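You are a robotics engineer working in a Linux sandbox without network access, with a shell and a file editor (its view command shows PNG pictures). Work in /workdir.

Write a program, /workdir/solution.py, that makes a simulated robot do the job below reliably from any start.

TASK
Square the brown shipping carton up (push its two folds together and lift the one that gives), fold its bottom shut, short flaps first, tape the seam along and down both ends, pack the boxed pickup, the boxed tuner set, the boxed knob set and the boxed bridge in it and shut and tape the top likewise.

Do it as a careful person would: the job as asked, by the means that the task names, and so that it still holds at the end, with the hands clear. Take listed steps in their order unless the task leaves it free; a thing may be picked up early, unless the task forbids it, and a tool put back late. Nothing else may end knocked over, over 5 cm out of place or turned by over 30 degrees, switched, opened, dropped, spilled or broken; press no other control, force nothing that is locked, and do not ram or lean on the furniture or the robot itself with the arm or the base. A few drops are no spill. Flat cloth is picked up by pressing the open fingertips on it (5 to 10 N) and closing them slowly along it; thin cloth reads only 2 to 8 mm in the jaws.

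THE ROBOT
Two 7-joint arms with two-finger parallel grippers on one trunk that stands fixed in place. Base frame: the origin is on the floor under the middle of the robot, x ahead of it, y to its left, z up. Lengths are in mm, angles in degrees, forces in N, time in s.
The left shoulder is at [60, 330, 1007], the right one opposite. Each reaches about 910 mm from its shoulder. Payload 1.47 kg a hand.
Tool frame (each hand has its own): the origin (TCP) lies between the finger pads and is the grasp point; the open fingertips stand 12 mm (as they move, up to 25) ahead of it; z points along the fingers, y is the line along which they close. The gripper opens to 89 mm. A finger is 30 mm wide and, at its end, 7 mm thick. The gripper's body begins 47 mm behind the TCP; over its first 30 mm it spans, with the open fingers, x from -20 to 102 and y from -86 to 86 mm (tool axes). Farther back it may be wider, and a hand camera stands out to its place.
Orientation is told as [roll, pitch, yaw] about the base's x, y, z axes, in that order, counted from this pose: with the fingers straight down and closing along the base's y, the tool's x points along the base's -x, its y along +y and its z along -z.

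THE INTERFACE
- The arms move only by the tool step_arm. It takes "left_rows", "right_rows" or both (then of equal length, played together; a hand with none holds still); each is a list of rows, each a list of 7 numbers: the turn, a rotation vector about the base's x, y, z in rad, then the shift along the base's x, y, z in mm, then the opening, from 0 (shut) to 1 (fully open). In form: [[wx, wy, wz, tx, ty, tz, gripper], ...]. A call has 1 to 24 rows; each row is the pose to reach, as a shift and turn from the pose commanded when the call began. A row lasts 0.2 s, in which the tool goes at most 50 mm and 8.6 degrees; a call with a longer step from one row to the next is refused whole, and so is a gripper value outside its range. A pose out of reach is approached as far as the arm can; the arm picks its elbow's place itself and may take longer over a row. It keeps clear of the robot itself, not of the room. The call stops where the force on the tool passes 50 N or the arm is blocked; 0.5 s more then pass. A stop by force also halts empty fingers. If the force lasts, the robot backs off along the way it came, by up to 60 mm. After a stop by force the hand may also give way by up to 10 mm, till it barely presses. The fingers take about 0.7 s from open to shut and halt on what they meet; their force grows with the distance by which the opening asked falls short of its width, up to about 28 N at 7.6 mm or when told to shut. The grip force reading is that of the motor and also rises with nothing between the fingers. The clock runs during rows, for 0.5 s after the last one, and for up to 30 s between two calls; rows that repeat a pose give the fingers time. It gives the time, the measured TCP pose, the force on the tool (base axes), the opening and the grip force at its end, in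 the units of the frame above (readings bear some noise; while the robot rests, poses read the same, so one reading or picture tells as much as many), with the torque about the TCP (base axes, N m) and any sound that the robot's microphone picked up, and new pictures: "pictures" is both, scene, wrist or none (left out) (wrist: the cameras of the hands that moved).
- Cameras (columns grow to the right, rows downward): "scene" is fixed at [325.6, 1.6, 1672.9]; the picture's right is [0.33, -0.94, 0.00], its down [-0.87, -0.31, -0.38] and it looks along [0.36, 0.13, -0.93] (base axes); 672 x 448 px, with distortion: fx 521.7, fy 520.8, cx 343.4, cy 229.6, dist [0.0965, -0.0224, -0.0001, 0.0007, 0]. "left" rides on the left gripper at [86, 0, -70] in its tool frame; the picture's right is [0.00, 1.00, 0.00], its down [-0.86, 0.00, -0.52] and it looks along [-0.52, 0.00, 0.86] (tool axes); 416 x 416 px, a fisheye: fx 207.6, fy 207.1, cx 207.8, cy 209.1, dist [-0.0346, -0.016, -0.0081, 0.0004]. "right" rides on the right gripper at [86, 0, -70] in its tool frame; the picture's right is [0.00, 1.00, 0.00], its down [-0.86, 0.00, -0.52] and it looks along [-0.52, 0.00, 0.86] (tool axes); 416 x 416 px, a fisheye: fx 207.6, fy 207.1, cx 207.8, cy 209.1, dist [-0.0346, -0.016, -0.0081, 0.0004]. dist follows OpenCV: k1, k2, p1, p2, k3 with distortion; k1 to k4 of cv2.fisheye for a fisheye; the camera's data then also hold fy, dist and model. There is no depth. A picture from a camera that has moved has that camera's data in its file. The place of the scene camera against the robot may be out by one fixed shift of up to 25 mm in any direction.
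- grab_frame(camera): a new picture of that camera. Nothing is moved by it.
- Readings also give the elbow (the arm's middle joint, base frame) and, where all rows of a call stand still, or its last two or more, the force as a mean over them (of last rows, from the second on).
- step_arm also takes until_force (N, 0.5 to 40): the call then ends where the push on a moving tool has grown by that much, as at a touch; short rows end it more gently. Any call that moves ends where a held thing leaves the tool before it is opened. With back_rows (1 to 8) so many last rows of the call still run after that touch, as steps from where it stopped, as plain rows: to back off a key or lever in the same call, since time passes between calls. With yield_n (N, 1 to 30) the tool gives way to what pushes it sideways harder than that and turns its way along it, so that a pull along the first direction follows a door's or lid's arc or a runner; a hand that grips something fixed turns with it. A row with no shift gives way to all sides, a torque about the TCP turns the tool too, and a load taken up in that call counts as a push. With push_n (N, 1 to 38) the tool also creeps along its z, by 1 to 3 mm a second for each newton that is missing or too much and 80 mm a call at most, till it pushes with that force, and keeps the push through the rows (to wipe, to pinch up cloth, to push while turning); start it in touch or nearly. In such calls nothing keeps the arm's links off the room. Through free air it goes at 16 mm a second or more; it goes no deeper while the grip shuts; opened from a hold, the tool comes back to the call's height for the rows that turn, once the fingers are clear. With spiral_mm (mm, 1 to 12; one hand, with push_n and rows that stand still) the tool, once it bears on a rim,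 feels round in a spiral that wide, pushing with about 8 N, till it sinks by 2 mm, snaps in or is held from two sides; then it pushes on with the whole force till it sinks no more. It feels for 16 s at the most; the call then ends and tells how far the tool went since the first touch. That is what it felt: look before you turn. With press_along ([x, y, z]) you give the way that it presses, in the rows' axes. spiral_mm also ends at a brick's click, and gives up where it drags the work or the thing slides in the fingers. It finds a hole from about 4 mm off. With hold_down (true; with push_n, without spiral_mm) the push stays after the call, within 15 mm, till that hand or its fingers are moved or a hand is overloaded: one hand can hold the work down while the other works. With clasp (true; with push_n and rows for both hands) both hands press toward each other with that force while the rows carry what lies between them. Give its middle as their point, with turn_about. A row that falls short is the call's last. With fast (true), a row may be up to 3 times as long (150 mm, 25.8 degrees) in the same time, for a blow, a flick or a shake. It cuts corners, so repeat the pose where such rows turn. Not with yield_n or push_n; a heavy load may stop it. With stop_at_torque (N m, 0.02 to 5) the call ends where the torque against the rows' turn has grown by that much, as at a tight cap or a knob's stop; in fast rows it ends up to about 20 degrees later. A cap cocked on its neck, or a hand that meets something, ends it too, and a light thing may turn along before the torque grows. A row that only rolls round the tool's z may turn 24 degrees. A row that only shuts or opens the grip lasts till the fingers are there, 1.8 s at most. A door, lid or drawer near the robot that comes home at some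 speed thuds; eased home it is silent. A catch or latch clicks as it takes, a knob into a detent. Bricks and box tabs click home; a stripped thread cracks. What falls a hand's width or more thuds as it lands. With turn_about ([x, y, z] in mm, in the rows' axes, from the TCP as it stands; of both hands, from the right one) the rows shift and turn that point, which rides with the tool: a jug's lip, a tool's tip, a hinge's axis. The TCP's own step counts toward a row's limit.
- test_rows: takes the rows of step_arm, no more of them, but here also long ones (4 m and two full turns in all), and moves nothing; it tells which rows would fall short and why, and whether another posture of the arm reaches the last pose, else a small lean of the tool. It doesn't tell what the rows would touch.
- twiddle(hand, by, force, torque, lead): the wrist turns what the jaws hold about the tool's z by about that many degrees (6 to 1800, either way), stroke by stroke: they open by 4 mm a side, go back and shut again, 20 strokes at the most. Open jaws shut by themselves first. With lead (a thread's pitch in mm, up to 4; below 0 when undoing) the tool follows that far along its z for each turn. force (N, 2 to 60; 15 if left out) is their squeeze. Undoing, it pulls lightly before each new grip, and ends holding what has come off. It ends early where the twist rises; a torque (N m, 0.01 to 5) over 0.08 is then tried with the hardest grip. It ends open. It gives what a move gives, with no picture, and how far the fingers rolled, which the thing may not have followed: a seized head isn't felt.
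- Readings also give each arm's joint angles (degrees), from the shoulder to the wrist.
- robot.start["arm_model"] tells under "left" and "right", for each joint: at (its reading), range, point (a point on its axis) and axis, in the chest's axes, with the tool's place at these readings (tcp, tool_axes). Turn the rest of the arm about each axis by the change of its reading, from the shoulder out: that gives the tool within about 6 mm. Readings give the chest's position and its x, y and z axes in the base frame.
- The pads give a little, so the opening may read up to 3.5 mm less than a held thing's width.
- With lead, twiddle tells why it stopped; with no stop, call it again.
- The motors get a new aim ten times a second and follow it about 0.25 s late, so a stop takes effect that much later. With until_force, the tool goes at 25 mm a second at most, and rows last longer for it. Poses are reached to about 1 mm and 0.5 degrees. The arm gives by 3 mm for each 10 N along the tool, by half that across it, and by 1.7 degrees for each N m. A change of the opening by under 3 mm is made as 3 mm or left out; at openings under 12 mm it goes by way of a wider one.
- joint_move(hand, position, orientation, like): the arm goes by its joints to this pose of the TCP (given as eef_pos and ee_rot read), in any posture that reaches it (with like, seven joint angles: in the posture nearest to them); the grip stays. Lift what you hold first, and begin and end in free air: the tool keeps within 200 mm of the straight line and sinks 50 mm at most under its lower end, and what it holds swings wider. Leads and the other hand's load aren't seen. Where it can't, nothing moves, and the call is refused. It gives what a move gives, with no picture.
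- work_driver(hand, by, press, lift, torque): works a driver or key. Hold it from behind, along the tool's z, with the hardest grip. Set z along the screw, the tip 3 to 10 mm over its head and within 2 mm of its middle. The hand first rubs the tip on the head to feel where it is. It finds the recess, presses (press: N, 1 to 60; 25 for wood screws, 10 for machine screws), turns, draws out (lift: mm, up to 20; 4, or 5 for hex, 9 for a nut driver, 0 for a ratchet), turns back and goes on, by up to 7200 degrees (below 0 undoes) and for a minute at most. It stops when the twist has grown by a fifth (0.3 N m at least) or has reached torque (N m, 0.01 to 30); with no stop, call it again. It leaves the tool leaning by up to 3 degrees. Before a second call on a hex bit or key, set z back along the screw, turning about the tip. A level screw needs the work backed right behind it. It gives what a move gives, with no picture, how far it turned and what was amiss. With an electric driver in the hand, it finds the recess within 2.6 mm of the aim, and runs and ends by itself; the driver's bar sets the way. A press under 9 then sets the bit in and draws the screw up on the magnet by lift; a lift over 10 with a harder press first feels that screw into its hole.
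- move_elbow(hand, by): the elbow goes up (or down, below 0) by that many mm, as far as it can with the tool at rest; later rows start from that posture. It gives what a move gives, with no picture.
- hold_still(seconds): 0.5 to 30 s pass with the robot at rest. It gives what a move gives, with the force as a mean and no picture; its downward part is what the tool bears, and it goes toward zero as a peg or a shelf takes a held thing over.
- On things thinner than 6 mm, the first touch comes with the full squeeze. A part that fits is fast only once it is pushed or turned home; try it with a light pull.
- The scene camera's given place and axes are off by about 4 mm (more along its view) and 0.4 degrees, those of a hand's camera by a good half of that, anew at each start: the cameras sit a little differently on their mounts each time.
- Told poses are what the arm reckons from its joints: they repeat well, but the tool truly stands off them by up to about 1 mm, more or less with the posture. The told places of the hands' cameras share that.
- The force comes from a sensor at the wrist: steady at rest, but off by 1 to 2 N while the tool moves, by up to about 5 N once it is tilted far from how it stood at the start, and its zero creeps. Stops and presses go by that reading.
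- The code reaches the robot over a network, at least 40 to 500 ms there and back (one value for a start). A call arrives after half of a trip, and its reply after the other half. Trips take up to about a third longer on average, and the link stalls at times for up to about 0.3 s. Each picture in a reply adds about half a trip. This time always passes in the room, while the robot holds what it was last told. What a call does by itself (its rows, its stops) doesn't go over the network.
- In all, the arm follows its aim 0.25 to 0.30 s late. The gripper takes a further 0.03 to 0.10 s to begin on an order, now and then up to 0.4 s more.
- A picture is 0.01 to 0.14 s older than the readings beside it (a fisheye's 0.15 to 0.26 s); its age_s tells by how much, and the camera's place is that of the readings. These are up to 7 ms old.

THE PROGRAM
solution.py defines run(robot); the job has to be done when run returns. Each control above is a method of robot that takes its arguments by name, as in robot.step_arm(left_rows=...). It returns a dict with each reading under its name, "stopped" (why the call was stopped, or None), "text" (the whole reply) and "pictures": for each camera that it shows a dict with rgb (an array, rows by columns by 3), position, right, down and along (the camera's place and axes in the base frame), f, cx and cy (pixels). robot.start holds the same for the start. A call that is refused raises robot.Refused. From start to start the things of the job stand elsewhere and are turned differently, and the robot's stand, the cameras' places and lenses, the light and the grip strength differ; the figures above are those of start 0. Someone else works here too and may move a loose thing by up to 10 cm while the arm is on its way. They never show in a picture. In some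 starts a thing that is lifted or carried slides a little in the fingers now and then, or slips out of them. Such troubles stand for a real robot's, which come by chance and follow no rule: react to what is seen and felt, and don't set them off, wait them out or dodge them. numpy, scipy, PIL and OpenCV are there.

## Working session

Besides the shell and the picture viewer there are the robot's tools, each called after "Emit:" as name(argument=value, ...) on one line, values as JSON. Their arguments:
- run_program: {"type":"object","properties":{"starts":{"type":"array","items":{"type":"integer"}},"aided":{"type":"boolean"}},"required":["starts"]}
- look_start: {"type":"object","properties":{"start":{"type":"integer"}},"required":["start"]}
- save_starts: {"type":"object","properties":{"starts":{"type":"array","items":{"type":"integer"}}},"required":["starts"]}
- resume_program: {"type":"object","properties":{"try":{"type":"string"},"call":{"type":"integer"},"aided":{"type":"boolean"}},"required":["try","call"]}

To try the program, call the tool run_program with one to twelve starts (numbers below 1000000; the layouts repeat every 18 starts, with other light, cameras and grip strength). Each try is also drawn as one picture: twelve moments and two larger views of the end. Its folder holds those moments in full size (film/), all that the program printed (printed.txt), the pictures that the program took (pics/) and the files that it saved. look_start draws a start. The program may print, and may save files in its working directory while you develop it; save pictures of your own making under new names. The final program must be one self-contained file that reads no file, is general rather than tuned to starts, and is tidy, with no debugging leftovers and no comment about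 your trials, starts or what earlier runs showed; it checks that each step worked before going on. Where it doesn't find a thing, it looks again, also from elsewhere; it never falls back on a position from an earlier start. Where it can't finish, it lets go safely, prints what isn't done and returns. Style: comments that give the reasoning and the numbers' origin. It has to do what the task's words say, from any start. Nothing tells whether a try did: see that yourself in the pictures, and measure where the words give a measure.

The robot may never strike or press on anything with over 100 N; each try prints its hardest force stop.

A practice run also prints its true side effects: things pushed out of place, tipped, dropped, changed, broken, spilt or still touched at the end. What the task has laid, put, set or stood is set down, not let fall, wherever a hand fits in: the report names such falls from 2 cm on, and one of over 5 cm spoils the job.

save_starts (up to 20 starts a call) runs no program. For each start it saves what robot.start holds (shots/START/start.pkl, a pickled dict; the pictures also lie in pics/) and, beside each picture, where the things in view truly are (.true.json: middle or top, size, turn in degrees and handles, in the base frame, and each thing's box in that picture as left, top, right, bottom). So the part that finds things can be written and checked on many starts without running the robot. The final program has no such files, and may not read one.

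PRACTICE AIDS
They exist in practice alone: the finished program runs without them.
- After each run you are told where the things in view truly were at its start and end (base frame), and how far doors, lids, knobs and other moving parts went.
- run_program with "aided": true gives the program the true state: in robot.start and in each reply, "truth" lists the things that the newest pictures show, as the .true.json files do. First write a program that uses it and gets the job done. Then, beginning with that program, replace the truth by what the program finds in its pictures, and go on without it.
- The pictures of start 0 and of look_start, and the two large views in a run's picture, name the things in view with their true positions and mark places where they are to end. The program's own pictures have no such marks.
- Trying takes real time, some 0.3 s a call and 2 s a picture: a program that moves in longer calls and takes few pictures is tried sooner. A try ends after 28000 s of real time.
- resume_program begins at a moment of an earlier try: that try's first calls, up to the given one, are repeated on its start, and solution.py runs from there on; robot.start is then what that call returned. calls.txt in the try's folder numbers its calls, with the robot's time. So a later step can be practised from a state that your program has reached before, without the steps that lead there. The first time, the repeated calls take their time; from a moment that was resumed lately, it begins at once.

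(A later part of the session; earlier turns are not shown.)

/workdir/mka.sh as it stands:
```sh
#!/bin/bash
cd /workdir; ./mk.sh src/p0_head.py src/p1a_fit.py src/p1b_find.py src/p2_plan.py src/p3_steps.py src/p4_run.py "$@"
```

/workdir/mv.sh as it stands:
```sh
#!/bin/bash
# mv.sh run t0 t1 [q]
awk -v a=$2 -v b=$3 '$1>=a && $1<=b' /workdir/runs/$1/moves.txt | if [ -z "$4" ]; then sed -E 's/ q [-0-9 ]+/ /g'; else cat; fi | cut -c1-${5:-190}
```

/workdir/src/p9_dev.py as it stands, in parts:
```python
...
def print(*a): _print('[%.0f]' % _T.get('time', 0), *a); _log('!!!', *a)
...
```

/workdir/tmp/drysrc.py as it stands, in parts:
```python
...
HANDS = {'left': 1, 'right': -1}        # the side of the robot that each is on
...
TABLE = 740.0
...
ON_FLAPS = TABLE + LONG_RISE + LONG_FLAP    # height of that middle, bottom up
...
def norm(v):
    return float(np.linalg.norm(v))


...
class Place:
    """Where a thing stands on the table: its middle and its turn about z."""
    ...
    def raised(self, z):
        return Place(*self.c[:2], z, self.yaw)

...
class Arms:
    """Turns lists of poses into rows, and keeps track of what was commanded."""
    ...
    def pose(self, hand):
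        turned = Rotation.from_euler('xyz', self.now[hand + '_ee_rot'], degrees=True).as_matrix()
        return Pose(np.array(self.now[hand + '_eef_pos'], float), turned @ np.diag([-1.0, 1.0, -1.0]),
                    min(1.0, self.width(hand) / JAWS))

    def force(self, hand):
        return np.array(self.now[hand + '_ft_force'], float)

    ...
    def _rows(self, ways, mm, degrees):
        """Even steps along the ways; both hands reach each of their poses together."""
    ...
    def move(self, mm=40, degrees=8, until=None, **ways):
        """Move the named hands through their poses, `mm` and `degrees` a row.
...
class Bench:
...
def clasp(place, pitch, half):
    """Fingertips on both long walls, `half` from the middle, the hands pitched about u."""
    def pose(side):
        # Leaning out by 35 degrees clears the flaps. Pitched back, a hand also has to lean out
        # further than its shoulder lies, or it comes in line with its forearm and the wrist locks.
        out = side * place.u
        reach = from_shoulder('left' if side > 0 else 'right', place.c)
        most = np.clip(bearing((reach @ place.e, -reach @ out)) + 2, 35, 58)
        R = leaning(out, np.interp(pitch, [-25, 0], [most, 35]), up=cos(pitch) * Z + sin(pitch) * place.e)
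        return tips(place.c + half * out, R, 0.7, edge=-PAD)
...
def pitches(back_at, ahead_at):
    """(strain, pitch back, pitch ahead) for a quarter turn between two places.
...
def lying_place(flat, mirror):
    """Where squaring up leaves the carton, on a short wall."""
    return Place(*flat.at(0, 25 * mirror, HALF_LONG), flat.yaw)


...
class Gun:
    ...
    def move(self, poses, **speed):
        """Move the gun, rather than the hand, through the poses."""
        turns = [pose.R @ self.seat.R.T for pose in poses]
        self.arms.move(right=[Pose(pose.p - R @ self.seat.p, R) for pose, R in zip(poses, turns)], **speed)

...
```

```bash
cd /workdir && for r in 2 14 8; do grep -E "^[0-9.]+ (tape|feel|press):" runs/040_start$r/moves.txt | grep "|r" | awk '$1<300' | tail -9 | sed -E 's/ q [-0-9 ]+/ /g' | cut -c1-100; echo; done; grep -n -A22 "press(arms, 'left', Z, 15" src_old/p3_steps.py | head -12; ./mv.sh 041_start9 177 192 | grep "|r"; ./mv.sh 041_start15 198 214 | grep "|r";  ./mv.sh 041_start1 206 222 | grep "|r"; grep "tape.see" runs/041*/dev.txt | cut -c1-130
```

```text
174.1 tape:1023 |r 318 -82 1078 F 1.0 -0.4 2.1 w22/28 rip, rip, rip, rip 
182.9 tape:1029 |r 278 -83 1048 F 0.3 -0.4 -4.8 w22/28 
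183.7 press:665 |r 281 -82 1047 F -3.5 -0.1 -4.4 w22/28 
184.5 press:665 |r 282 -82 1047 F -4.2 0.0 -4.3 w22/28 rip 
186.5 tape:1032 |r 282 -82 1008 F -3.1 -0.1 -4.4 w22/27 rip 
188.1 tape:1034 |r 317 -83 1033 F -4.9 -0.8 -5.4 w22/28 rip, snap 
189.2 tape:1039 |r 313 -83 1042 F 0.3 -0.5 -4.6 w22/28 
192.3 tape:1040 |r 439 -273 1144 F 0.3 -0.4 -4.9 w22/28 
212.7 tape:1202 |r 653 -139 978 F 0.4 -0.2 -0.6 w89/0 |l 349 -10 978 F 0.5 -0.4 -0.4 w89/0 

157.9 tape:1008 |r 484 100 1114 F 1.3 -0.6 2.7 w22/25 rip, rip 
159.9 tape:1008 |r 430 102 1110 F 0.7 -0.5 2.8 w22/25 rip, rip 
167.4 tape:1023 |r 243 111 1076 F 0.2 -0.7 2.2 w22/25 rip, rip, rip, rip 
174.8 tape:1029 |r 200 116 1053 F -5.4 0.3 4.3 w22/25 
176.8 tape:1032 |r 202 113 1007 F -2.6 -0.5 -4.4 w22/24 rip 
178.7 tape:1034 |r 237 112 1033 F -4.1 -1.1 -3.4 w22/24 rip, snap 
179.7 tape:1039 |r 231 112 1041 F -0.1 -0.5 -4.6 w22/25 
183.6 tape:1040 |r 352 -84 1143 F -0.1 -0.3 -4.6 w22/25 
206.5 tape:1202 |l 576 172 979 F 0.2 -0.2 -0.3 w89/0 |r 273 44 978 F 0.3 -0.2 -0.6 w89/0 

183.6 tape:1008 |r 480 40 1107 F 0.3 0.9 2.2 w22/28 rip, rip 
191.7 tape:1023 |r 293 56 1074 F -0.3 0.9 0.5 w22/28 rip, rip, rip, rip 
200.3 tape:1029 |r 250 62 1051 F -6.9 2.2 4.9 w22/28 
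201.4 press:665 |r 250 62 1051 F -6.1 2.1 4.6 w22/27 
203.7 tape:1032 |r 252 60 1005 F -0.7 1.0 -5.2 w22/28 rip 
205.7 tape:1034 |r 286 57 1031 F -3.3 1.3 -6.0 w22/28 rip, snap 
207.0 tape:1039 |r 279 58 1039 F -0.5 0.8 -4.9 w22/28 
210.5 tape:1040 |r 396 -144 1142 F -0.5 1.1 -5.0 w22/28 
235.6 tape:1202 |l 628 106 979 F -0.5 0.0 -0.1 w89/0 |r 317 -12 979 F -0.1 -0.3 -0.1 w89/0 

394:        press(arms, 'left', Z, 15, unloaded, 2.5)
395-        feel(90, 42, 5.5)
396-        self.move([roller(1 - HALF_LONG, top, 40 - (f - 90) / 18, f, 5) for f in range(90, 181, 15)]
397-                  + [roller(-HALF_LONG, top - 10, NEAR_PITCH, 180, 5)], mm=5, degrees=4)
398-        feel(180, NEAR_PITCH, 5)
399-        self.move([roller(-HALF_LONG, foot, NEAR_PITCH, 180, 5)], mm=6)
400-        for pitch in (48, 55, 60, 65):
401-            self.move([roller(-HALF_LONG, foot, pitch, 180, 5)], degrees=3)
402-            if 'snap' in arms.heard:
403-                break
404-        else:
405-            raise Trouble('the blade did not cut the tape')
180.3 feel:1440 |r 282 55 1075 F -0.2 -0.7 2.3 w22/28 
183.4 tape:1480 |r 250 57 1066 F -0.7 -0.9 -3.5 w22/28 
184.3 feel:1440 |r 250 58 1066 F -4.4 -0.7 0.2 w22/28 
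185.5 tape:1482 |r 247 58 1059 F -2.3 -0.4 3.5 w22/28 
186.6 tape:1484 |r 246 60 1054 F -3.1 -0.8 8.5 w22/28 
187.5 feel:1440 |r 248 59 1053 F -2.3 -0.5 7.7 w22/28 
188.3 feel:1440 |r 252 59 1053 F -1.8 0.0 7.5 w22/28 
189.2 feel:1440 |r 256 58 1053 F -2.1 -0.4 7.6 w22/28 
191.4 lift_off:1416 |r 238 58 1047 F -2.3 -0.7 -3.5 w22/28 rip 
201.3 feel:1440 |r 287 52 1076 F 0.0 0.3 2.2 w22/24 
203.5 tape:1480 |r 256 53 1065 F 0.2 0.3 -4.8 w22/24 
204.3 feel:1440 |r 256 55 1065 F -3.5 0.8 -1.9 w22/24 
205.5 tape:1482 |r 252 55 1059 F -4.0 1.1 -1.3 w22/25 
206.6 tape:1484 |r 249 58 1055 F -7.3 0.9 6.5 w22/24 
207.4 feel:1440 |r 248 57 1054 F -4.3 2.2 4.4 w22/24 
209.4 tape:1486 |r 246 59 1018 F -8.7 0.3 11.7 w28/24 
210.2 feel:1440 |r 245 58 1016 F -5.6 1.2 8.4 w29/23 
212.2 tape:1484 |r 246 55 1048 F 0.2 0.5 -4.7 w22/24 
213.0 feel:1440 |r 251 55 1048 F 0.4 0.3 -4.6 w22/23 
213.8 feel:1440 |r 254 54 1047 F 0.3 0.6 -4.5 w22/24 
210.8 feel:1440 |r 291 68 1075 F 1.4 0.2 -1.7 w22/28 
213.2 tape:1480 |r 259 72 1066 F 1.3 -0.3 -6.1 w22/28 
214.1 feel:1440 |r 260 72 1065 F -1.4 0.5 -4.4 w22/28 
215.0 feel:1440 |r 260 72 1065 F -3.2 0.6 -2.4 w22/28 
216.4 tape:1482 |r 258 72 1060 F -1.3 0.6 0.1 w22/28 
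217.5 tape:1484 |r 257 74 1054 F -2.5 0.0 5.8 w22/29 
218.4 feel:1440 |r 259 73 1052 F -0.5 0.6 4.9 w23/28 
219.4 feel:1440 |r 262 72 1053 F -0.3 0.6 4.0 w23/28 
220.3 feel:1440 |r 266 72 1052 F -0.4 0.7 3.7 w23/27 
221.3 feel:1440 |r 270 72 1052 F 0.3 0.5 3.8 w23/28 
runs/041_start1/dev.txt:160 _ach.tape.see carton  ((496, 45) turned -7, [90, 90]) [0.42] err -3.8 +3.3 -1.5 z866 tilt90 backB=88 f
runs/041_start11/dev.txt:149 _ach.tape.see carton  ((495, -11) turned -11, [90, 90]) [0.36] err -7.6 +1.1 +0.1 z866 tilt90 backB=8
runs/041_start15/dev.txt:153 _ach.tape.see carton  ((495, 38) turned -4, [90, 90]) [0.4] err -4.4 +2.0 -0.3 z866 tilt90 backB=88 f
runs/041_start9/dev.txt:131 _ach.tape.see carton  ((487, 49) turned -3, [90, 90]) [0.37] err -5.8 +0.8 -0.8 z866 tilt90 backB=88 b
```

```bash
cd /workdir && ./mv.sh 041_start0 98 116 q 230; echo; ./mv.sh 041_start4 50 82 q 230; grep -n "quarter_turn\|free = 'right'" solution.py
```

```text
98.7 quarter_turn:1138 |l 569 162 872 F 3.4 8.1 4.8 w63/3 q 10 54 -13 61 43 112 95 |r 549 -42 871 F -0.6 -8.7 5.6 w63/3 q -5 46 24 82 32 82 115  
100.2 quarter_turn:1140 |l 569 173 870 F 0.2 -0.4 0.0 w62/0 q 9 54 -14 61 42 112 94 |r 545 -54 870 F 0.5 0.1 0.3 w62/0 q -6 44 24 84 32 81 114  stopped in row 3 (right hand): the held thing left the tool; the commanded 
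101.8 quarter_turn:1140 |l 570 186 869 F 0.1 -0.4 0.1 w62/0 q 8 55 -14 61 42 113 93 |r 543 -68 869 F 0.4 0.5 0.1 w62/0 q -7 44 24 86 32 82 112  
103.8 rise:1678 |l 560 189 1032 F 0.4 -0.2 -0.2 w62/0 q 4 48 -11 47 44 129 106 |r 543 -68 1031 F 0.9 0.1 -0.5 w62/0 q -8 34 25 75 35 98 124  
106.2 travel:1683 |l 560 159 1081 F 0.2 -0.1 0.4 w89/0 q 22 8 -15 93 27 81 86 |r 539 -39 1081 F 0.2 0.2 0.3 w89/0 q -1 6 26 98 21 65 113  
111.4 travel:1683 |l 562 159 1082 F 0.3 -0.2 0.3 w89/0 q 21 8 -15 92 28 81 86 |r 538 -39 1081 F 0.2 0.2 0.0 w89/0 q 21 5 3 98 24 66 112  

50.9 slide_flat:1090 |l 492 168 822 F -0.3 0.2 -0.1 w62/0 q 19 11 1 130 -0 39 109 |r 486 -53 821 F 0.1 -0.1 0.3 w62/0 q 52 20 -20 119 10 43 117  
52.8 rise:1678 |l 492 168 1031 F -0.1 0.0 -0.3 w62/0 q 19 -3 2 110 0 73 109 |r 487 -53 1032 F 0.8 -0.1 -0.1 w62/0 q 52 6 -21 99 2 75 123  
54.6 travel:1683 |l 520 200 1060 F -0.3 0.3 -0.2 w89/0 q 16 -0 -0 102 0 78 106 |r 520 -200 1060 F 0.3 -0.1 0.1 w89/0 q 43 -1 -27 102 -0 78 106  
62.9 square:1769 |l 494 264 881 F -0.3 0.5 -0.2 w62/0 q 12 1 -4 131 0 48 97 |r 485 -142 881 F 0.1 0.3 0.2 w62/0 q 45 6 -21 125 3 50 113  
64.1 approach:1733 |l 495 264 806 F -0.1 0.1 0.1 w62/0 q 12 10 -3 134 1 36 97 |r 485 -142 806 F 0.5 -0.5 0.4 w62/0 q 43 15 -19 129 8 38 109  
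65.9 square:1772 |l 494 262 783 F -0.3 0.4 0.1 w62/0 q 12 13 -3 135 2 32 96 |r 487 -143 783 F 0.2 -0.1 0.0 w62/0 q 42 18 -18 129 10 35 107  
67.4 square_up:1172 |l 494 262 763 F 0.0 0.3 0.1 w62/0 q 12 16 -3 135 2 29 96 |r 487 -144 764 F 0.3 -0.2 0.3 w62/0 q 41 21 -17 129 12 32 106  
69.2 square_up:1178 |l 493 253 763 F -0.9 26.2 2.2 w62/1 q 14 16 -4 135 0 29 99 |r 489 -135 764 F -0.7 -23.5 5.5 w62/1 q 43 22 -18 127 10 33 109  
70.1 square_up:1178 |l 493 253 763 F -1.3 31.9 2.7 w62/0 q 14 16 -4 135 0 29 100 |r 489 -135 764 F -1.1 -30.5 7.0 w62/2 q 43 22 -18 127 10 34 109  
73.4 square_up:1183 |l 493 249 791 F -1.4 30.4 3.6 w62/1 q 15 12 -4 134 -0 34 100 |r 488 -134 788 F -0.5 -30.2 2.2 w62/1 q 44 19 -19 127 8 37 111  
74.9 square_up:1186 |l 493 247 800 F -1.5 23.5 3.8 w62/0 q 15 11 -4 134 0 35 100 |r 489 -133 799 F -0.6 -24.8 2.8 w62/0 q 44 17 -19 126 7 39 111  
78.8 square_up:1193 |l 490 58 888 F -0.5 6.5 -3.1 w62/0 q 23 9 6 121 14 45 109 |r 488 -119 955 F 1.0 -6.3 1.8 w62/0 q 40 -1 -18 122 13 55 106  
81.0 square_up:1197 |l 492 116 816 F -0.3 1.9 -0.7 w62/0 q 9 14 8 131 52 38 63 |r 489 -71 968 F 1.2 -1.1 1.9 w62/1 q 42 2 -15 116 13 57 111  
1127:def quarter_turn(arms, start, goal, first, last):
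1202:    free = 'right' if mirror == 1 else 'left'
1209:    quarter_turn(arms, lying, goal, first, last)
1222:        quarter_turn(arms, start, end, first, last)
```

```bash
cd /workdir && ./mv.sh 041_start0 116 136 q 230; echo; ./mv.sh 041_start4 82 104 q 230; sed -n 1200,1209p solution.py; grep -E "fold_short|==" runs/041_start0/dev.txt | head -8 | cut -c1-150
```

```text
120.3 fold_short_flaps:1278 |l 679 45 1003 F 0.3 0.1 0.0 w0/24 q 32 31 -8 73 -1 62 19 |r 402 78 913 F 0.0 0.9 -0.5 w0/23 q 33 11 31 124 -67 53 116  
121.7 fold_short_flaps:1280 |r 413 77 913 F 0.3 0.9 -0.3 w0/23 q 33 11 31 123 -68 52 115  
124.7 fold:1270 |l 603 55 981 F 3.5 0.1 2.0 w0/23 q 36 16 -8 99 -4 51 24  
128.4 fold:1274 |l 601 53 914 F -1.2 0.2 4.5 w0/22 q 35 20 -7 105 -5 41 25 |r 384 80 914 F 0.1 0.9 -0.5 w0/23 q 34 10 32 125 -66 54 117  
131.6 fold:1275 |l 662 47 1021 F 0.2 -0.2 -0.2 w0/23 q 32 27 -7 76 -2 63 20  
133.9 fold_short_flaps:1282 |l 681 45 922 F 0.4 0.0 0.8 w0/23 q 29 40 -5 70 1 63 18 |r 405 77 998 F 0.5 0.5 -0.4 w0/23 q 27 4 32 113 -30 56 80  

82.7 square_up:1199 |l 492 134 768 F -0.4 0.5 -0.8 w62/0 q 7 21 8 131 57 34 54 |r 489 -60 970 F -0.2 -0.6 4.3 w62/0 q 42 3 -15 115 14 57 112  
85.0 square_up:1203 |l 492 159 783 F -0.3 0.2 -0.5 w62/0 q 6 18 6 132 54 37 54  
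87.2 square_up:1207 |l 495 160 907 F 0.5 0.5 0.5 w62/0 q 4 9 2 121 40 65 77 |r 494 -68 953 F 0.0 -0.6 3.8 w62/2 q 36 9 -22 114 46 68 86  stopped in row 8 (right hand): the force on the tool passed its limit at 51
88.7 let_go:1668 |l 498 173 926 F -0.4 0.3 -0.3 w62/0 q 3 8 1 119 38 68 78 |r 500 -85 972 F -0.1 -0.3 0.2 w62/0 q 35 8 -22 113 44 70 87  
89.9 rise:1678 |l 498 173 1031 F -0.4 0.1 -0.1 w62/0 q 2 2 1 110 36 81 86 |r 500 -85 1030 F 0.2 -0.1 -0.4 w62/0 q 34 5 -22 107 41 77 93  
91.6 travel:1683 |l 519 199 1059 F -0.2 0.1 0.1 w89/0 q 9 -0 7 102 0 78 106 |r 521 -202 1059 F 0.2 -0.3 0.3 w89/0 q 36 -1 -21 103 -0 78 106  
97.5 travel:1683 |l 600 149 1059 F -0.4 0.5 -0.1 w89/0 q 11 0 10 110 -12 47 118 |r 601 -152 1059 F 0.4 -0.1 0.5 w89/0 q 38 0 -17 110 -12 47 118  
102.6 travel:1683 |l 429 299 1059 F -0.7 0.2 0.1 w89/0 q 5 -21 -0 123 -0 78 95 |r 430 -302 1058 F 0.6 -0.4 0.4 w89/0 q 30 -23 -21 123 -8 78 102  
            mm=20, degrees=4)
    # It would sag the way it came, so the hand on that side stays while the other moves up.
    free = 'right' if mirror == 1 else 'left'
    arms.move(mm=4, **{free: shifted(arms.aim[free], 15 * Z - 25 * u)})
    lying = lying_place(flat, mirror)
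    first, last = pitches(*(lying, goal)[::mirror])[1:][::mirror]
    steps = [(60, 0.2, 82, 100), (40, 0.45, 81, 100), (20, 0.7, 80, 95), (0, 1, 80, 90)]
    arms.both(lambda s: [clasp(lying.raised(lying.c[2] + up), share * first, guard if s == mirror else other)(s)
                         for up, share, guard, other in steps], mm=20, degrees=5)
    quarter_turn(arms, lying, goal, first, last)
== square the carton up 16.4
== fold the short bottom flaps 108.0
111 _ach.fold_short.look.see carton  ((550, 60) turned -7, [0, 0]) [0.37, 0.33] err +0.8 -0.6 -0.5 z866 tilt90 leftW=89 t1.7
111 _ach.fold_short.bends flap_angle far 4   t0.0
111 _ach.fold_short.bends flap_angle near 2   t0.0
158 _ach.fold_short.look.see carton  ((545, 60) turned -7, [0, 0]) [0.33, 0.33] err -2.8 -0.7 -2.3 z866 tilt90 leftB=66 leftW=87 t1.6
158 _ach.fold_short.bends flap_angle far 66   t0.0
158 _ach.fold_short.bends flap_angle near 4   t0.0
```

View /workdir/runs/041_start4/film.png

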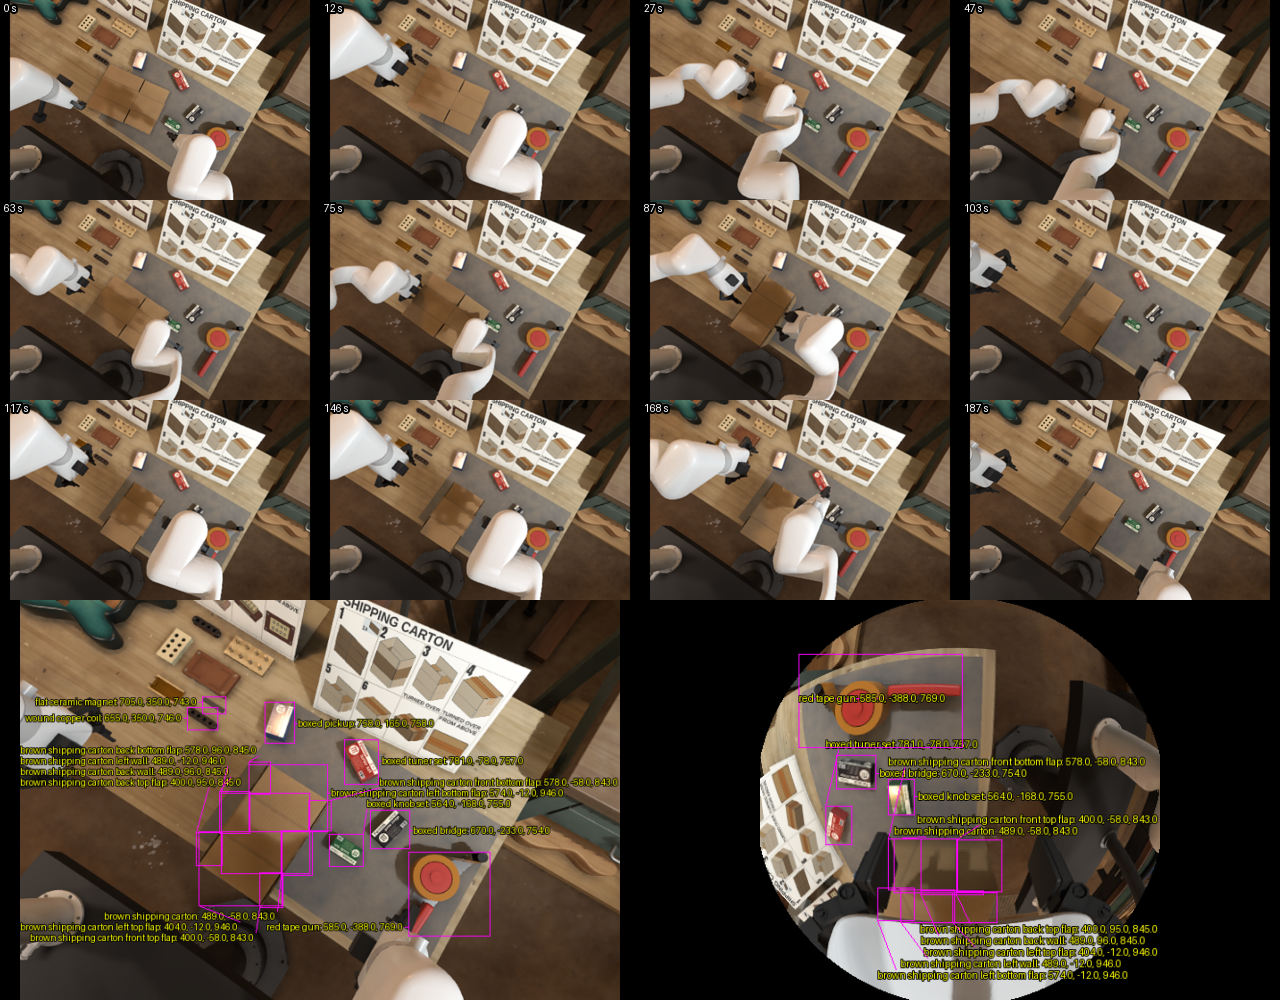

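```bash
cd /workdir && for r in 9 11 15 0 1; do grep -E "square_up:(119[379]|120[37])" runs/041_start$r/moves.txt | sed -E 's/ q [-0-9 ]+/ /g' | cut -c1-150; grep "square.approach" runs/041_start$r/dev.txt | tail -1 | cut -c1-110; done; grep "square.approach" runs/041_start4/dev.txt | tail -1; ./mv.sh 041_start0 136 141 q 250; grep -n "def fold(end)" -A22 solution.py | tail -12
```

```text
37.5 square_up:1193 |l 519 125 956 F 1.1 6.2 2.0 w62/0 |r 478 -47 888 F -1.7 -6.2 -3.2 w62/0 
39.6 square_up:1197 |l 507 78 968 F -0.6 0.9 2.3 w62/1 |r 463 -103 816 F -0.6 -1.5 -0.5 w62/0 
42.1 square_up:1199 |l 504 68 970 F -0.3 0.6 4.7 w62/0 |r 458 -122 767 F -0.4 -0.5 -0.5 w62/0 
44.3 square_up:1203 |r 452 -146 783 F -0.5 -0.1 0.0 w62/0 
47.6 square_up:1207 |l 503 78 857 F -0.3 0.1 -0.1 w63/0 |r 454 -138 850 F -0.1 -0.4 0.2 w62/0 
23 _ach.square.approach.spot flat  (476, -48) turned -14 [0.5, 0.49, 0.38] err +0.3 +1.7 -0.4 t0.4
56.6 square_up:1193 |l 472 98 956 F -1.8 6.4 2.4 w62/1 |r 481 -79 888 F 1.6 -6.5 -3.7 w62/0 
58.7 square_up:1197 |l 474 51 968 F 0.0 0.4 2.0 w62/0 |r 484 -136 816 F 0.5 -1.7 -0.4 w62/0 
60.3 square_up:1199 |l 475 40 970 F 0.2 0.6 4.5 w62/1 |r 484 -153 768 F -0.2 -0.5 -0.9 w62/0 
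62.5 square_up:1203 |r 485 -179 784 F 0.1 -0.4 -0.3 w62/0 
66.4 square_up:1207 |l 471 52 852 F -0.5 -0.3 -1.1 w62/0 |r 479 -170 856 F 0.0 -0.1 -0.5 w62/0 
42 _ach.square.approach.spot flat  (480, -80) turned 3 [0.45, 0.45, 0.4] err -0.6 +3.3 -0.1 t0.5
59.6 square_up:1193 |l 556 121 956 F 0.9 5.6 2.3 w62/0 |r 520 -52 888 F -0.8 -5.9 -3.1 w62/0 
61.6 square_up:1197 |l 546 74 969 F -0.6 1.0 2.8 w62/0 |r 508 -109 816 F -0.5 -0.7 -0.9 w62/0 
64.0 square_up:1199 |l 543 63 970 F 0.1 0.3 3.9 w62/1 |r 504 -127 768 F -0.1 0.0 -0.7 w62/0 
66.2 square_up:1203 |r 500 -152 783 F -0.2 0.3 -0.4 w62/0 
69.4 square_up:1207 |l 541 74 857 F -0.1 -0.2 0.2 w62/0 |r 499 -143 852 F -0.2 -0.1 0.2 w62/0 
45 _ach.square.approach.spot flat  (519, -54) turned -12 [0.57, 0.56, 0.46] err +0.5 -1.2 -0.1 t0.5
77.7 square_up:1193 |l 552 216 956 F 0.1 5.5 2.1 w62/1 |r 553 39 887 F 0.5 -5.6 -3.4 w62/0 
80.1 square_up:1197 |l 552 170 968 F 0.6 0.7 2.7 w62/0 |r 554 -18 816 F 0.0 -0.4 -0.5 w62/0 
82.1 square_up:1199 |l 552 158 970 F 0.1 0.3 4.5 w62/1 |r 553 -36 768 F 0.6 0.0 -0.5 w62/0 
84.8 square_up:1203 |r 554 -61 784 F 0.2 0.3 0.2 w62/0 
89.0 square_up:1207 |l 546 168 856 F 0.3 -0.6 0.0 w62/0 |r 549 -52 854 F 0.4 0.3 0.3 w62/0 
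57 _ach.square.approach.spot flat  (553, 38) turned 1 [0.48, 0.47, 0.4] err -0.4 +2.1 +0.2 t0.4
61.5 square_up:1193 |l 537 140 956 F 1.2 4.4 1.2 w63/1 |r 478 -26 887 F -1.0 -4.3 -2.7 w62/0 
63.6 square_up:1197 |l 521 96 969 F -0.6 1.0 1.8 w62/1 |r 459 -81 816 F 0.4 -0.5 -1.3 w62/0 
65.4 square_up:1199 |l 518 85 970 F -0.7 0.6 3.6 w62/0 |r 454 -98 768 F 0.6 0.2 -1.0 w62/0 
67.8 square_up:1203 |r 445 -122 783 F 0.4 0.6 -0.4 w62/0 
71.5 square_up:1207 |l 515 96 857 F -0.5 0.0 -0.2 w63/0 |r 449 -115 848 F 0.9 0.7 -1.2 w62/0 
46 _ach.square.approach.spot flat  (478, -28) turned -19 [0.51, 0.49, 0.45] err -1.8 +2.8 +0.1 t0.4
64 _ach.square.approach.spot flat  (491, 59) turned 179 [0.46, 0.41, 0.39] err -0.1 -0.3 +0.2 t0.5
136.2 fold_short_flaps:1284 |l 671 46 921 F 0.2 -0.1 0.2 w0/23 q 29 38 -5 74 1 61 18  
138.1 fold:1270 |r 432 74 999 F -2.2 1.0 0.3 w0/22 q 26 6 30 110 -31 56 78  
140.0 let_go:1668 |l 668 46 946 F 0.1 -0.1 0.1 w0/23 q 29 36 -5 72 1 64 18 |r 422 76 1021 F 0.3 0.7 -0.6 w0/22 q 26 4 31 109 -29 59 77  
1278-    arms.move(**{hands[1]: [aside(1, flap(1, 0, 115, 20)), shifted(first, 25 * Z), first],
1279-                 hands[-1]: [aside(-1, wall(-1, 50, 130)), wall(-1, 30, 30), wall(-1, 12)]})
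1280-    arms.move(mm=6, **{hands[-1]: wall(-1, 1)})
1281-    fold(1)
1282-    arms.move(mm=25, **{hands[1]: [wall(1, 18, 50), wall(1, 12)],
1283-                        hands[-1]: [flap(-1, 0, 40, 35), flap(-1, starts[-1], 62, 15)]})
1284-    arms.move(mm=6, **{hands[1]: wall(1, 2)})
1285-    fold(-1)
1286-    arms.move(**{hands[end]: aside(end, flap(end, 0, 115, 20)) for end in (1, -1)})
1287-
1288-
1289-def fold_long_flaps(arms, carton, starts):
```

```bash
cd /workdir && grep -E " (82\.[0-9]|85\.[0-9]) s" runs/041_start4/calls.txt; grep -E " (42\.[0-9]|44\.[0-9]) s" runs/041_start9/calls.txt; cat ik.py | head -40
cat > src/x1.py <<'EOF'

def run(robot):
    arms = Arms(robot)
    mirror = 1 if arms.pose('left').p[2] > arms.pose('right').p[2] else -1
    flat = Place(476, -48, TABLE, -14) if mirror == 1 else Place(491, 59, TABLE, -1)
    goal = Place(490, 40, ON_FLAPS, -6)
    g = 'left' if mirror == 1 else 'right'
    for h in HANDS: arms.sent[h] = arms.aim[h] = arms.pose(h)._replace(grip=0.7)
    lying = lying_place(flat, mirror)
    first, last = pitches(*(lying, goal)[::mirror])[1:][::mirror]
    print(first, last)
    rows = arms._rows({h: [clasp(lying.raised(lying.c[2] + 60), .2 * first, 82 if s == mirror else 100)(s)] for h, s in HANDS.items()}, 20, 5)
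    for r in [arms.aim] + rows:
        try: arms.move(**dict(r))
        except Trouble as t: print(t); break
        o = robot.grab_frame(camera=g); T = {t['name']: t for t in o['truth']}
        P = arms.pose(g); tip = P.p + P.R @ (-15, 0, 21.5)
        print(((tip - lying.c) @ lying.R).round(1), arms.force(g), [(n[22:], t.get('now'), ((t['centre'] - lying.c) @ lying.R).round(1)[1:]) for n, t in T.items() if n.endswith('wall') or n.endswith('carton')])
        if arms.force(g)[2] > 25: break
EOF
./mka.sh src/x1.py
```

```text
50 82.7 s step_arm
51 85.0 s step_arm
21 42.1 s step_arm
22 44.3 s step_arm
import numpy as np, math, json, glob, sys
sys.path.insert(0,'src')
from xlib import *
PTS=np.array([[0,0,0],[0,0,0],[0,0,293],[52.5,0,293],[-25,0,635.5],[-25,0,635.5],[-101,0,732.5]],float)
AX=np.array([Z,Y,Z,Y,Z,Y,Z]); TCP=A(-101,0,882.3); RT=np.diag([-1.,-1,1])
LO=np.radians([-175,-116,-175,-3,-175,-95,-175]); HI=np.radians([175,118,175,181,175,178,175])
def rod(a,t):
    K=np.array([[0,-a[2],a[1]],[a[2],0,-a[0]],[-a[1],a[0],0]]);return np.eye(3)+math.sin(t)*K+(1-math.cos(t))*K@K
def fk(h,q):
    sg=1 if h=='right' else -1; R=np.eye(3); o=A(60,-330*sg,1007); P=[];W=[]
    for i in range(7):
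        a=AX[i]*(sg if i%2==0 else 1); p=o+R@PTS[i]; P.append(p); W.append(R@a)
        R=R@rod(a,q[i]); o=p-R@PTS[i]
    return o+R@TCP,R@RT,np.array(P),np.array(W)
def jac(h,q):
    p,R,P,W=fk(h,q); return p,R,P,W,np.vstack([np.cross(W,p-P).T/1000,W.T])
def track(h,q,path,bias=None,wt=np.ones(7),n=2):
    for p,R in path:
        for k in range(n+2):
            p0,R0_,P,W,J=jac(h,q); e=np.r_[(p-p0)/1000,rv(R@R0_.T)]
            if k<n: e=e/(n-k)
            Jp=(J*wt).T@np.linalg.inv((J*wt)@J.T+1e-5*np.eye(6)); dq=Jp@e
            if bias and k<n: dq+=(np.eye(7)-Jp@J)@bias(h,q,P,W)/n
            q=q+dq
    return q
def cases():
    out=[]
    for f in sorted(glob.glob('runs/*/log.jsonl')):
        for l in open(f):
            d=json.loads(l)
            if d['name']!='step_arm' or d['o']['stopped']: continue
            for h in ('left','right'):
                if h+'_rows' in d['kw'] and len(d['kw'][h+'_rows'])>=6 and 'push_n' not in d['kw']:
                    q0=np.radians(d['before'][h]); p,R,_,_=fk(h,q0)
                    path=[(p+A(*r[3:6]),Rot.from_rotvec(r[:3]).as_matrix()@R) for r in d['kw'][h+'_rows']]
                    out.append((f[5:8],h,q0,path,np.radians(d['o'][h+'_joint angles'])))
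    return out
if __name__=='__main__':
    np.set_printoptions(precision=0)
    for f,h,q0,path,q1 in cases():
built
```

Emit:
resume_program(try="041_start4", call=51, aided=true)

```text
start 4: the program ran to its end; ended at 92 s after 10 calls; force stops 0; side effects: order is still touched; picture: runs/042_start4/film.png
truly, at the start (base frame, mm): brown shipping carton middle [569.0, 23.0, 742.0], turned 98.0 degrees; boxed pickup middle [758.0, 165.0, 758.0], turned -164.0 degrees; brown shipping carton inside top [613.0, 30.0, 818.0], turned 98.0 degrees; boxed tuner set middle [781.0, -78.0, 757.0], turned -122.0 degrees; boxed knob set middle [564.0, -168.0, 755.0], turned 90.0 degrees; boxed bridge middle [670.0, -233.0, 754.0], turned -12.0 degrees; brown shipping carton back top flap middle [460.0, 159.0, 751.0], turned to 0.0 degrees (shut 90.0, open 0.0); red tape gun middle [585.0, -388.0, 769.0], turned -4.0 degrees; brown shipping carton back wall middle [548.0, 172.0, 751.0], turned to 178.0 degrees (shut 90.0, open 0.0); brown shipping carton left top flap middle [489.0, -19.0, 748.0], turned to 0.0 degrees (shut 90.0, open 0.0); brown shipping carton front top flap middle [481.0, 11.0, 742.0], turned to 0.0 degrees (shut 90.0, open 0.0); brown shipping carton back bottom flap middle [636.0, 184.0, 751.0], turned to 0.0 degrees (shut 90.0, open 0.0); brown shipping carton left wall middle [573.0, -6.0, 748.0], turned to 2.0 degrees (shut 90.0, open 0.0); brown shipping carton left bottom flap middle [657.0, 6.0, 748.0], turned to 0.0 degrees (shut 90.0, open 0.0); wound copper coil middle [655.0, 350.0, 746.0], turned -90.0 degrees; brown shipping carton front bottom flap middle [657.0, 36.0, 742.0], turned to 0.0 degrees (shut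 90.0, open 0.0)
truly, at the end (base frame, mm): brown shipping carton middle [489.0, -39.0, 848.0], turned 89.0 degrees; boxed pickup middle [758.0, 165.0, 758.0], turned -164.0 degrees; brown shipping carton inside top [535.0, 37.0, 853.0], turned 89.0 degrees; boxed tuner set middle [781.0, -78.0, 757.0], turned -122.0 degrees; boxed knob set middle [564.0, -168.0, 755.0], turned 90.0 degrees; boxed bridge middle [670.0, -233.0, 754.0], turned -12.0 degrees; brown shipping carton back wall middle [492.0, 115.0, 849.0], turned to 94.0 degrees (shut 90.0, open 0.0); brown shipping carton left wall middle [490.0, 31.0, 955.0], turned to 86.0 degrees (shut 90.0, open 0.0); brown shipping carton back bottom flap middle [581.0, 113.0, 849.0], turned to 0.0 degrees (shut 90.0, open 0.0); brown shipping carton back top flap middle [403.0, 117.0, 849.0], turned to 0.0 degrees (shut 90.0, open 0.0); brown shipping carton left bottom flap middle [575.0, 29.0, 955.0], turned to 0.0 degrees (shut 90.0, open 0.0); brown shipping carton left top flap middle [405.0, 33.0, 955.0], turned to 0.3 degrees (shut 90.0, open 0.0); brown shipping carton front bottom flap middle [577.0, -41.0, 848.0], turned to 0.1 degrees (shut 90.0, open 0.0); brown shipping carton front top flap middle [400.0, -37.0, 848.0], turned to 0.0 degrees (shut 90.0, open 0.0); brown shipping carton right bottom flap middle [575.0, 44.0, 742.0], turned to 0.0 degrees (shut 90.0, open 0.0); brown shipping carton right top flap middle [406.0, 47.0, 742.0], turned to 0.0 degrees (shut 90.0, open 0.0)
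truly, parts that move: brown shipping carton back top flap turns from 90 (shut) to 0 (open) degrees: 0 at the start, 0 to 0 on the way, 0 at the end; brown shipping carton back wall turns from 90 (shut) to 0 (open) degrees: 178 at the start, 45 to 178 on the way, 94 at the end; brown shipping carton left top flap turns from 90 (shut) to 0 (open) degrees: 0 at the start, 0 to 0.3 on the way, 0.3 at the end; brown shipping carton front top flap turns from 90 (shut) to 0 (open) degrees: 0 at the start, 0 to 0 on the way, 0 at the end; brown shipping carton back bottom flap turns from 90 (shut) to 0 (open) degrees: 0 at the start, 0 to 0 on the way, 0 at the end; brown shipping carton left wall turns from 90 (shut) to 0 (open) degrees: 2 at the start, 2 to 135 on the way, 86 at the end; brown shipping carton left bottom flap turns from 90 (shut) to 0 (open) degrees: 0 at the start, 0 to 0 on the way, 0 at the end; brown shipping carton front bottom flap turns from 90 (shut) to 0 (open) degrees: 0 at the start, 0 to 0.1 on the way, 0.1 at the end
65 -25
[ -0.4 -74.6 103.6] [-0.5 -0.6  4.8] [('', None, array([-71. ,  -0.8])), ('back wall', 92.9, array([83. ,  0.2])), ('left wall', 87.1, array([  1. , 106.2]))]
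[  1.6 -75.2 102.9] [ 0.2 -0.7 10.9] [('', None, array([-71. ,  -0.8])), ('back wall', 93.2, array([82. ,  0.2])), ('left wall', 86.8, array([ -0. , 106.2]))]
[  3.5 -76.  101.9] [ 1.8 -1.4 17.1] [('', None, array([-72. ,  -0.8])), ('back wall', 93.7, array([82. ,  0.2])), ('left wall', 86.3, array([ -2. , 106.2]))]
[  4.5 -76.4 100.2] [ 0.5 -1.9 24.7] [('', None, array([-72. ,  -0.8])), ('back wall', 93.8, array([82. ,  0.2])), ('left wall', 86.2, array([ -2. , 106.2]))]
[  3.5 -77.6  98.5] [-4.1 -3.1 32.5] [('', None, array([-73. ,  -0.8])), ('back wall', 94.0, array([81. ,  0.2])), ('left wall', 86.0, array([ -3. , 106.2]))]
```

Emit:
resume_program(try="041_start9", call=22, aided=true)

```text
start 9: the program ran to its end; ended at 56 s after 17 calls; force stops 0; side effects: order is still touched; picture: runs/043_start9/film.png
truly, at the start (base frame, mm): boxed pickup middle [624.0, 225.0, 758.0], turned -115.0 degrees; brown shipping carton inside top [450.0, 33.0, 818.0], turned -104.0 degrees; boxed tuner set middle [712.0, 43.0, 757.0], turned -86.0 degrees; boxed knob set middle [693.0, -93.0, 755.0], turned 67.0 degrees; boxed bridge middle [708.0, -205.0, 754.0], turned -69.0 degrees; brown shipping carton back wall middle [458.0, -123.0, 751.0], turned to 178.0 degrees (shut 90.0, open 0.0); brown shipping carton back bottom flap middle [371.0, -102.0, 751.0], turned to 0.0 degrees (shut 90.0, open 0.0); brown shipping carton back top flap middle [544.0, -144.0, 751.0], turned to 0.0 degrees (shut 90.0, open 0.0); brown shipping carton left bottom flap middle [417.0, 72.0, 748.0], turned to 0.0 degrees (shut 90.0, open 0.0); red tape gun middle [505.0, -347.0, 769.0], turned 0.0 degrees; brown shipping carton front bottom flap middle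 [407.0, 44.0, 742.0], turned to 0.0 degrees (shut 90.0, open 0.0); brown shipping carton left wall middle [500.0, 52.0, 748.0], turned to 2.0 degrees (shut 90.0, open 0.0); brown shipping carton front top flap middle [579.0, 2.0, 742.0], turned to 0.0 degrees (shut 90.0, open 0.0); brown shipping carton left top flap middle [583.0, 32.0, 748.0], turned to 0.0 degrees (shut 90.0, open 0.0); wound copper coil middle [605.0, 400.0, 746.0], turned -90.0 degrees; flat ceramic magnet middle [655.0, 400.0, 743.0], turned -90.0 degrees
truly, at the end (base frame, mm): brown shipping carton middle [502.0, 48.0, 848.0], turned -104.0 degrees; boxed tuner set middle [712.0, 43.0, 757.0], turned -86.0 degrees; boxed knob set middle [693.0, -93.0, 755.0], turned 67.0 degrees; boxed bridge middle [708.0, -205.0, 754.0], turned -69.0 degrees; brown shipping carton back wall middle [463.0, -100.0, 848.0], turned to 95.7 degrees (shut 90.0, open 0.0); brown shipping carton left wall middle [485.0, -16.0, 954.0], turned to 84.3 degrees (shut 90.0, open 0.0); brown shipping carton front bottom flap middle [416.0, 71.0, 848.0], turned to 0.0 degrees (shut 90.0, open 0.0); brown shipping carton front top flap middle [588.0, 26.0, 848.0], turned to 0.1 degrees (shut 90.0, open 0.0); brown shipping carton back bottom flap middle [377.0, -78.0, 848.0], turned to 0.0 degrees (shut 90.0, open 0.0); brown shipping carton back top flap middle [549.0, -123.0, 848.0], turned to 0.0 degrees (shut 90.0, open 0.0); brown shipping carton left bottom flap middle [403.0, 5.0, 954.0], turned to 0.0 degrees (shut 90.0, open 0.0); brown shipping carton left top flap middle [567.0, -37.0, 954.0], turned to 0.0 degrees (shut 90.0, open 0.0); brown shipping carton right bottom flap middle [398.0, -15.0, 742.0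], turned to 0.1 degrees (shut 90.0, open 0.0); red tape gun middle [505.0, -347.0, 769.0], turned 0.0 degrees; wound copper coil middle [605.0, 400.0, 746.0], turned -90.0 degrees; flat ceramic magnet middle [655.0, 400.0, 743.0], turned -90.0 degrees
truly, parts that move: brown shipping carton back wall turns from 90 (shut) to 0 (open) degrees: 178 at the start, 45 to 178 on the way, 95.7 at the end; brown shipping carton back bottom flap turns from 90 (shut) to 0 (open) degrees: 0 at the start, 0 to 0 on the way, 0 at the end; brown shipping carton back top flap turns from 90 (shut) to 0 (open) degrees: 0 at the start, 0 to 0 on the way, 0 at the end; brown shipping carton left bottom flap turns from 90 (shut) to 0 (open) degrees: 0 at the start, 0 to 0 on the way, 0 at the end; brown shipping carton front bottom flap turns from 90 (shut) to 0 (open) degrees: 0 at the start, 0 to 0 on the way, 0 at the end; brown shipping carton left wall turns from 90 (shut) to 0 (open) degrees: 2 at the start, 2 to 135 on the way, 84.3 at the end; brown shipping carton front top flap turns from 90 (shut) to 0 (open) degrees: 0 at the start, 0 to 0.1 on the way, 0.1 at the end; brown shipping carton left top flap turns from 90 (shut) to 0 (open) degrees: 0 at the start, 0 to 0 on the way, 0 at the end
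-25 65
[ -0.2  75.  103.8] [-0.4  0.7  5.2] [('', None, array([72.5, -0.8])), ('back wall', 92.4, array([-82. ,   0.2])), ('left wall', 87.6, array([ -0.5, 106.2]))]
[1.000e-01 7.590e+01 1.037e+02] [-2.2  1.6 13.4] [('', None, array([72.7, -0.8])), ('back wall', 92.7, array([-81. ,   0.2])), ('left wall', 87.3, array([  1.4, 106.2]))]
[  0.   75.7 103.5] [-7.1  3.2 23.9] [('', None, array([72.7, -0.8])), ('back wall', 92.8, array([-81. ,   0.2])), ('left wall', 87.2, array([  1.4, 106.2]))]
[ 0.5 77.5 85.1] [-0.2  0.3 -0.3] [('', None, array([72. , -0.8])), ('back wall', 92.9, array([-81.8,   0.2])), ('left wall', 87.1, array([ -0.3, 106.2]))]
[ 0.1 78.7 78.8] [-0.3 -0.1  0.1] [('', None, array([73. , -0.8])), ('back wall', 93.5, array([-80.5,   0.2])), ('left wall', 86.5, array([  1.9, 106.2]))]
[ 0.1 79.5 72.1] [-0.4  0.5  0.2] [('', None, array([73.2, -0.8])), ('back wall', 94.2, array([-80.5,   0.2])), ('left wall', 85.8, array([  4.1, 106.2]))]
[ 0.4 80.6 65.8] [-0.2 -0.2 -0.2] [('', None, array([74.2, -0.8])), ('back wall', 94.8, array([-79.6,  -0.8])), ('left wall', 85.2, array([  6. , 106.2]))]
[ 0.4 81.9 60.4] [-0.2  0.3  0.3] [('', None, array([74.4, -0.8])), ('back wall', 95.6, array([-78.6,  -0.8])), ('left wall', 84.4, array([  8.2, 105.2]))]
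```

```bash
cd /workdir && cat > arms_gap.py <<'EOF'
import numpy as np, ik
def skel(h,q):
    p,R,P,W=ik.fk(h,q); fl=p-150*R[:,2]
    segs={'upper':(P[1],P[3],55),'fore':(P[3],P[4],50),'wrist':(P[4],P[6],48),'wrist2':(P[6]-97*R[:,2]-40*R[:,2],P[6],46),'hand':(P[6],p-60*R[:,2],42),'cam':(p+R@(92,0,-65),p+R@(92,0,-95),20)}
    return [(k,np.linspace(a,b,12),r) for k,(a,b,r) in segs.items()]
def gap(ql,qr):
    return min((round(float(np.linalg.norm(a[:,None]-b,axis=2).min()-r-s)),k,m) for k,a,r in skel('left',ql) for m,b,s in skel('right',qr))
if __name__=='__main__':
    import glob,re
    print('fail',gap(np.radians([29,38,-5,74,1,61,18]),np.radians([26,6,30,110,-31,56,78])))
    for f in sorted(glob.glob('runs/04[01]*/moves.txt')):
        Q={}; w=[]
        for l in open(f):
            for h,q in re.findall(r'\|([lr]) [^|]* q ((?:-?\d+ ){7})',l): Q[h]=np.radians(list(map(float,q.split())))
            if len(Q)==2: w.append((gap(Q['l'],Q['r']),l.split()[1]))
        seen=set(); o=[]
        for g,n in sorted(w):
            n=n.split(':')[0]
            if n not in seen and g[0]<45: seen.add(n); o.append((n,*g))
        print(f[5:-10],o[:4])
EOF
./py arms_gap.py
```

```text
fail (-6, 'fore', 'cam')
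040_start1 [('fold', 18, 'wrist', 'cam'), ('crease', 25, 'hand', 'hand'), ('fold_long_flaps', 42, 'wrist', 'hand')]
040_start10 [('fold', 3, 'wrist', 'cam'), ('crease', 25, 'hand', 'hand'), ('fold_short_flaps', 31, 'fore', 'cam'), ('fold_long_flaps', 38, 'wrist', 'hand')]
040_start12 [('crease', 25, 'hand', 'hand'), ('fold', 27, 'cam', 'wrist'), ('fold_long_flaps', 41, 'hand', 'hand')]
040_start14 [('fold', 8, 'wrist', 'cam'), ('crease', 28, 'hand', 'hand'), ('fold_short_flaps', 31, 'fore', 'cam')]
040_start17 [('fold', 0, 'fore', 'wrist2'), ('fold_short_flaps', 14, 'fore', 'cam'), ('crease', 25, 'hand', 'hand')]
040_start2 [('fold', -3, 'wrist2', 'fore'), ('fold_short_flaps', 19, 'cam', 'fore'), ('crease', 24, 'hand', 'hand')]
040_start3 [('fold', 4, 'fore', 'cam'), ('crease', 21, 'hand', 'hand'), ('fold_short_flaps', 36, 'fore', 'cam'), ('fold_long_flaps', 44, 'wrist', 'hand')]
040_start4 []
040_start5 [('fold', 6, 'cam', 'wrist'), ('crease', 28, 'hand', 'hand'), ('fold_short_flaps', 38, 'cam', 'fore')]
040_start7 [('fold', 18, 'wrist', 'cam'), ('crease', 26, 'hand', 'hand')]
040_start8 [('fold', 19, 'wrist', 'cam'), ('crease', 24, 'hand', 'hand'), ('fold_short_flaps', 43, 'fore', 'cam'), ('fold_long_flaps', 44, 'wrist', 'hand')]
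041_start0 [('fold', -15, 'fore', 'wrist2'), ('let_go', -11, 'fore', 'wrist2'), ('fold_short_flaps', -5, 'fore', 'wrist2'), ('rise', -5, 'fore', 'wrist2')]
041_start1 [('fold', 8, 'wrist', 'cam'), ('crease', 25, 'hand', 'hand'), ('fold_short_flaps', 30, 'fore', 'cam')]
041_start11 [('fold', 23, 'cam', 'wrist'), ('crease', 27, 'hand', 'hand')]
041_start15 [('fold', 11, 'wrist', 'cam'), ('crease', 12, 'hand', 'hand'), ('fold_short_flaps', 38, 'fore', 'cam'), ('fold_long_flaps', 43, 'wrist', 'hand')]
041_start4 []
041_start9 [('fold', 8, 'wrist', 'cam'), ('fold_short_flaps', 31, 'fore', 'cam'), ('crease', 32, 'hand', 'hand')]
```

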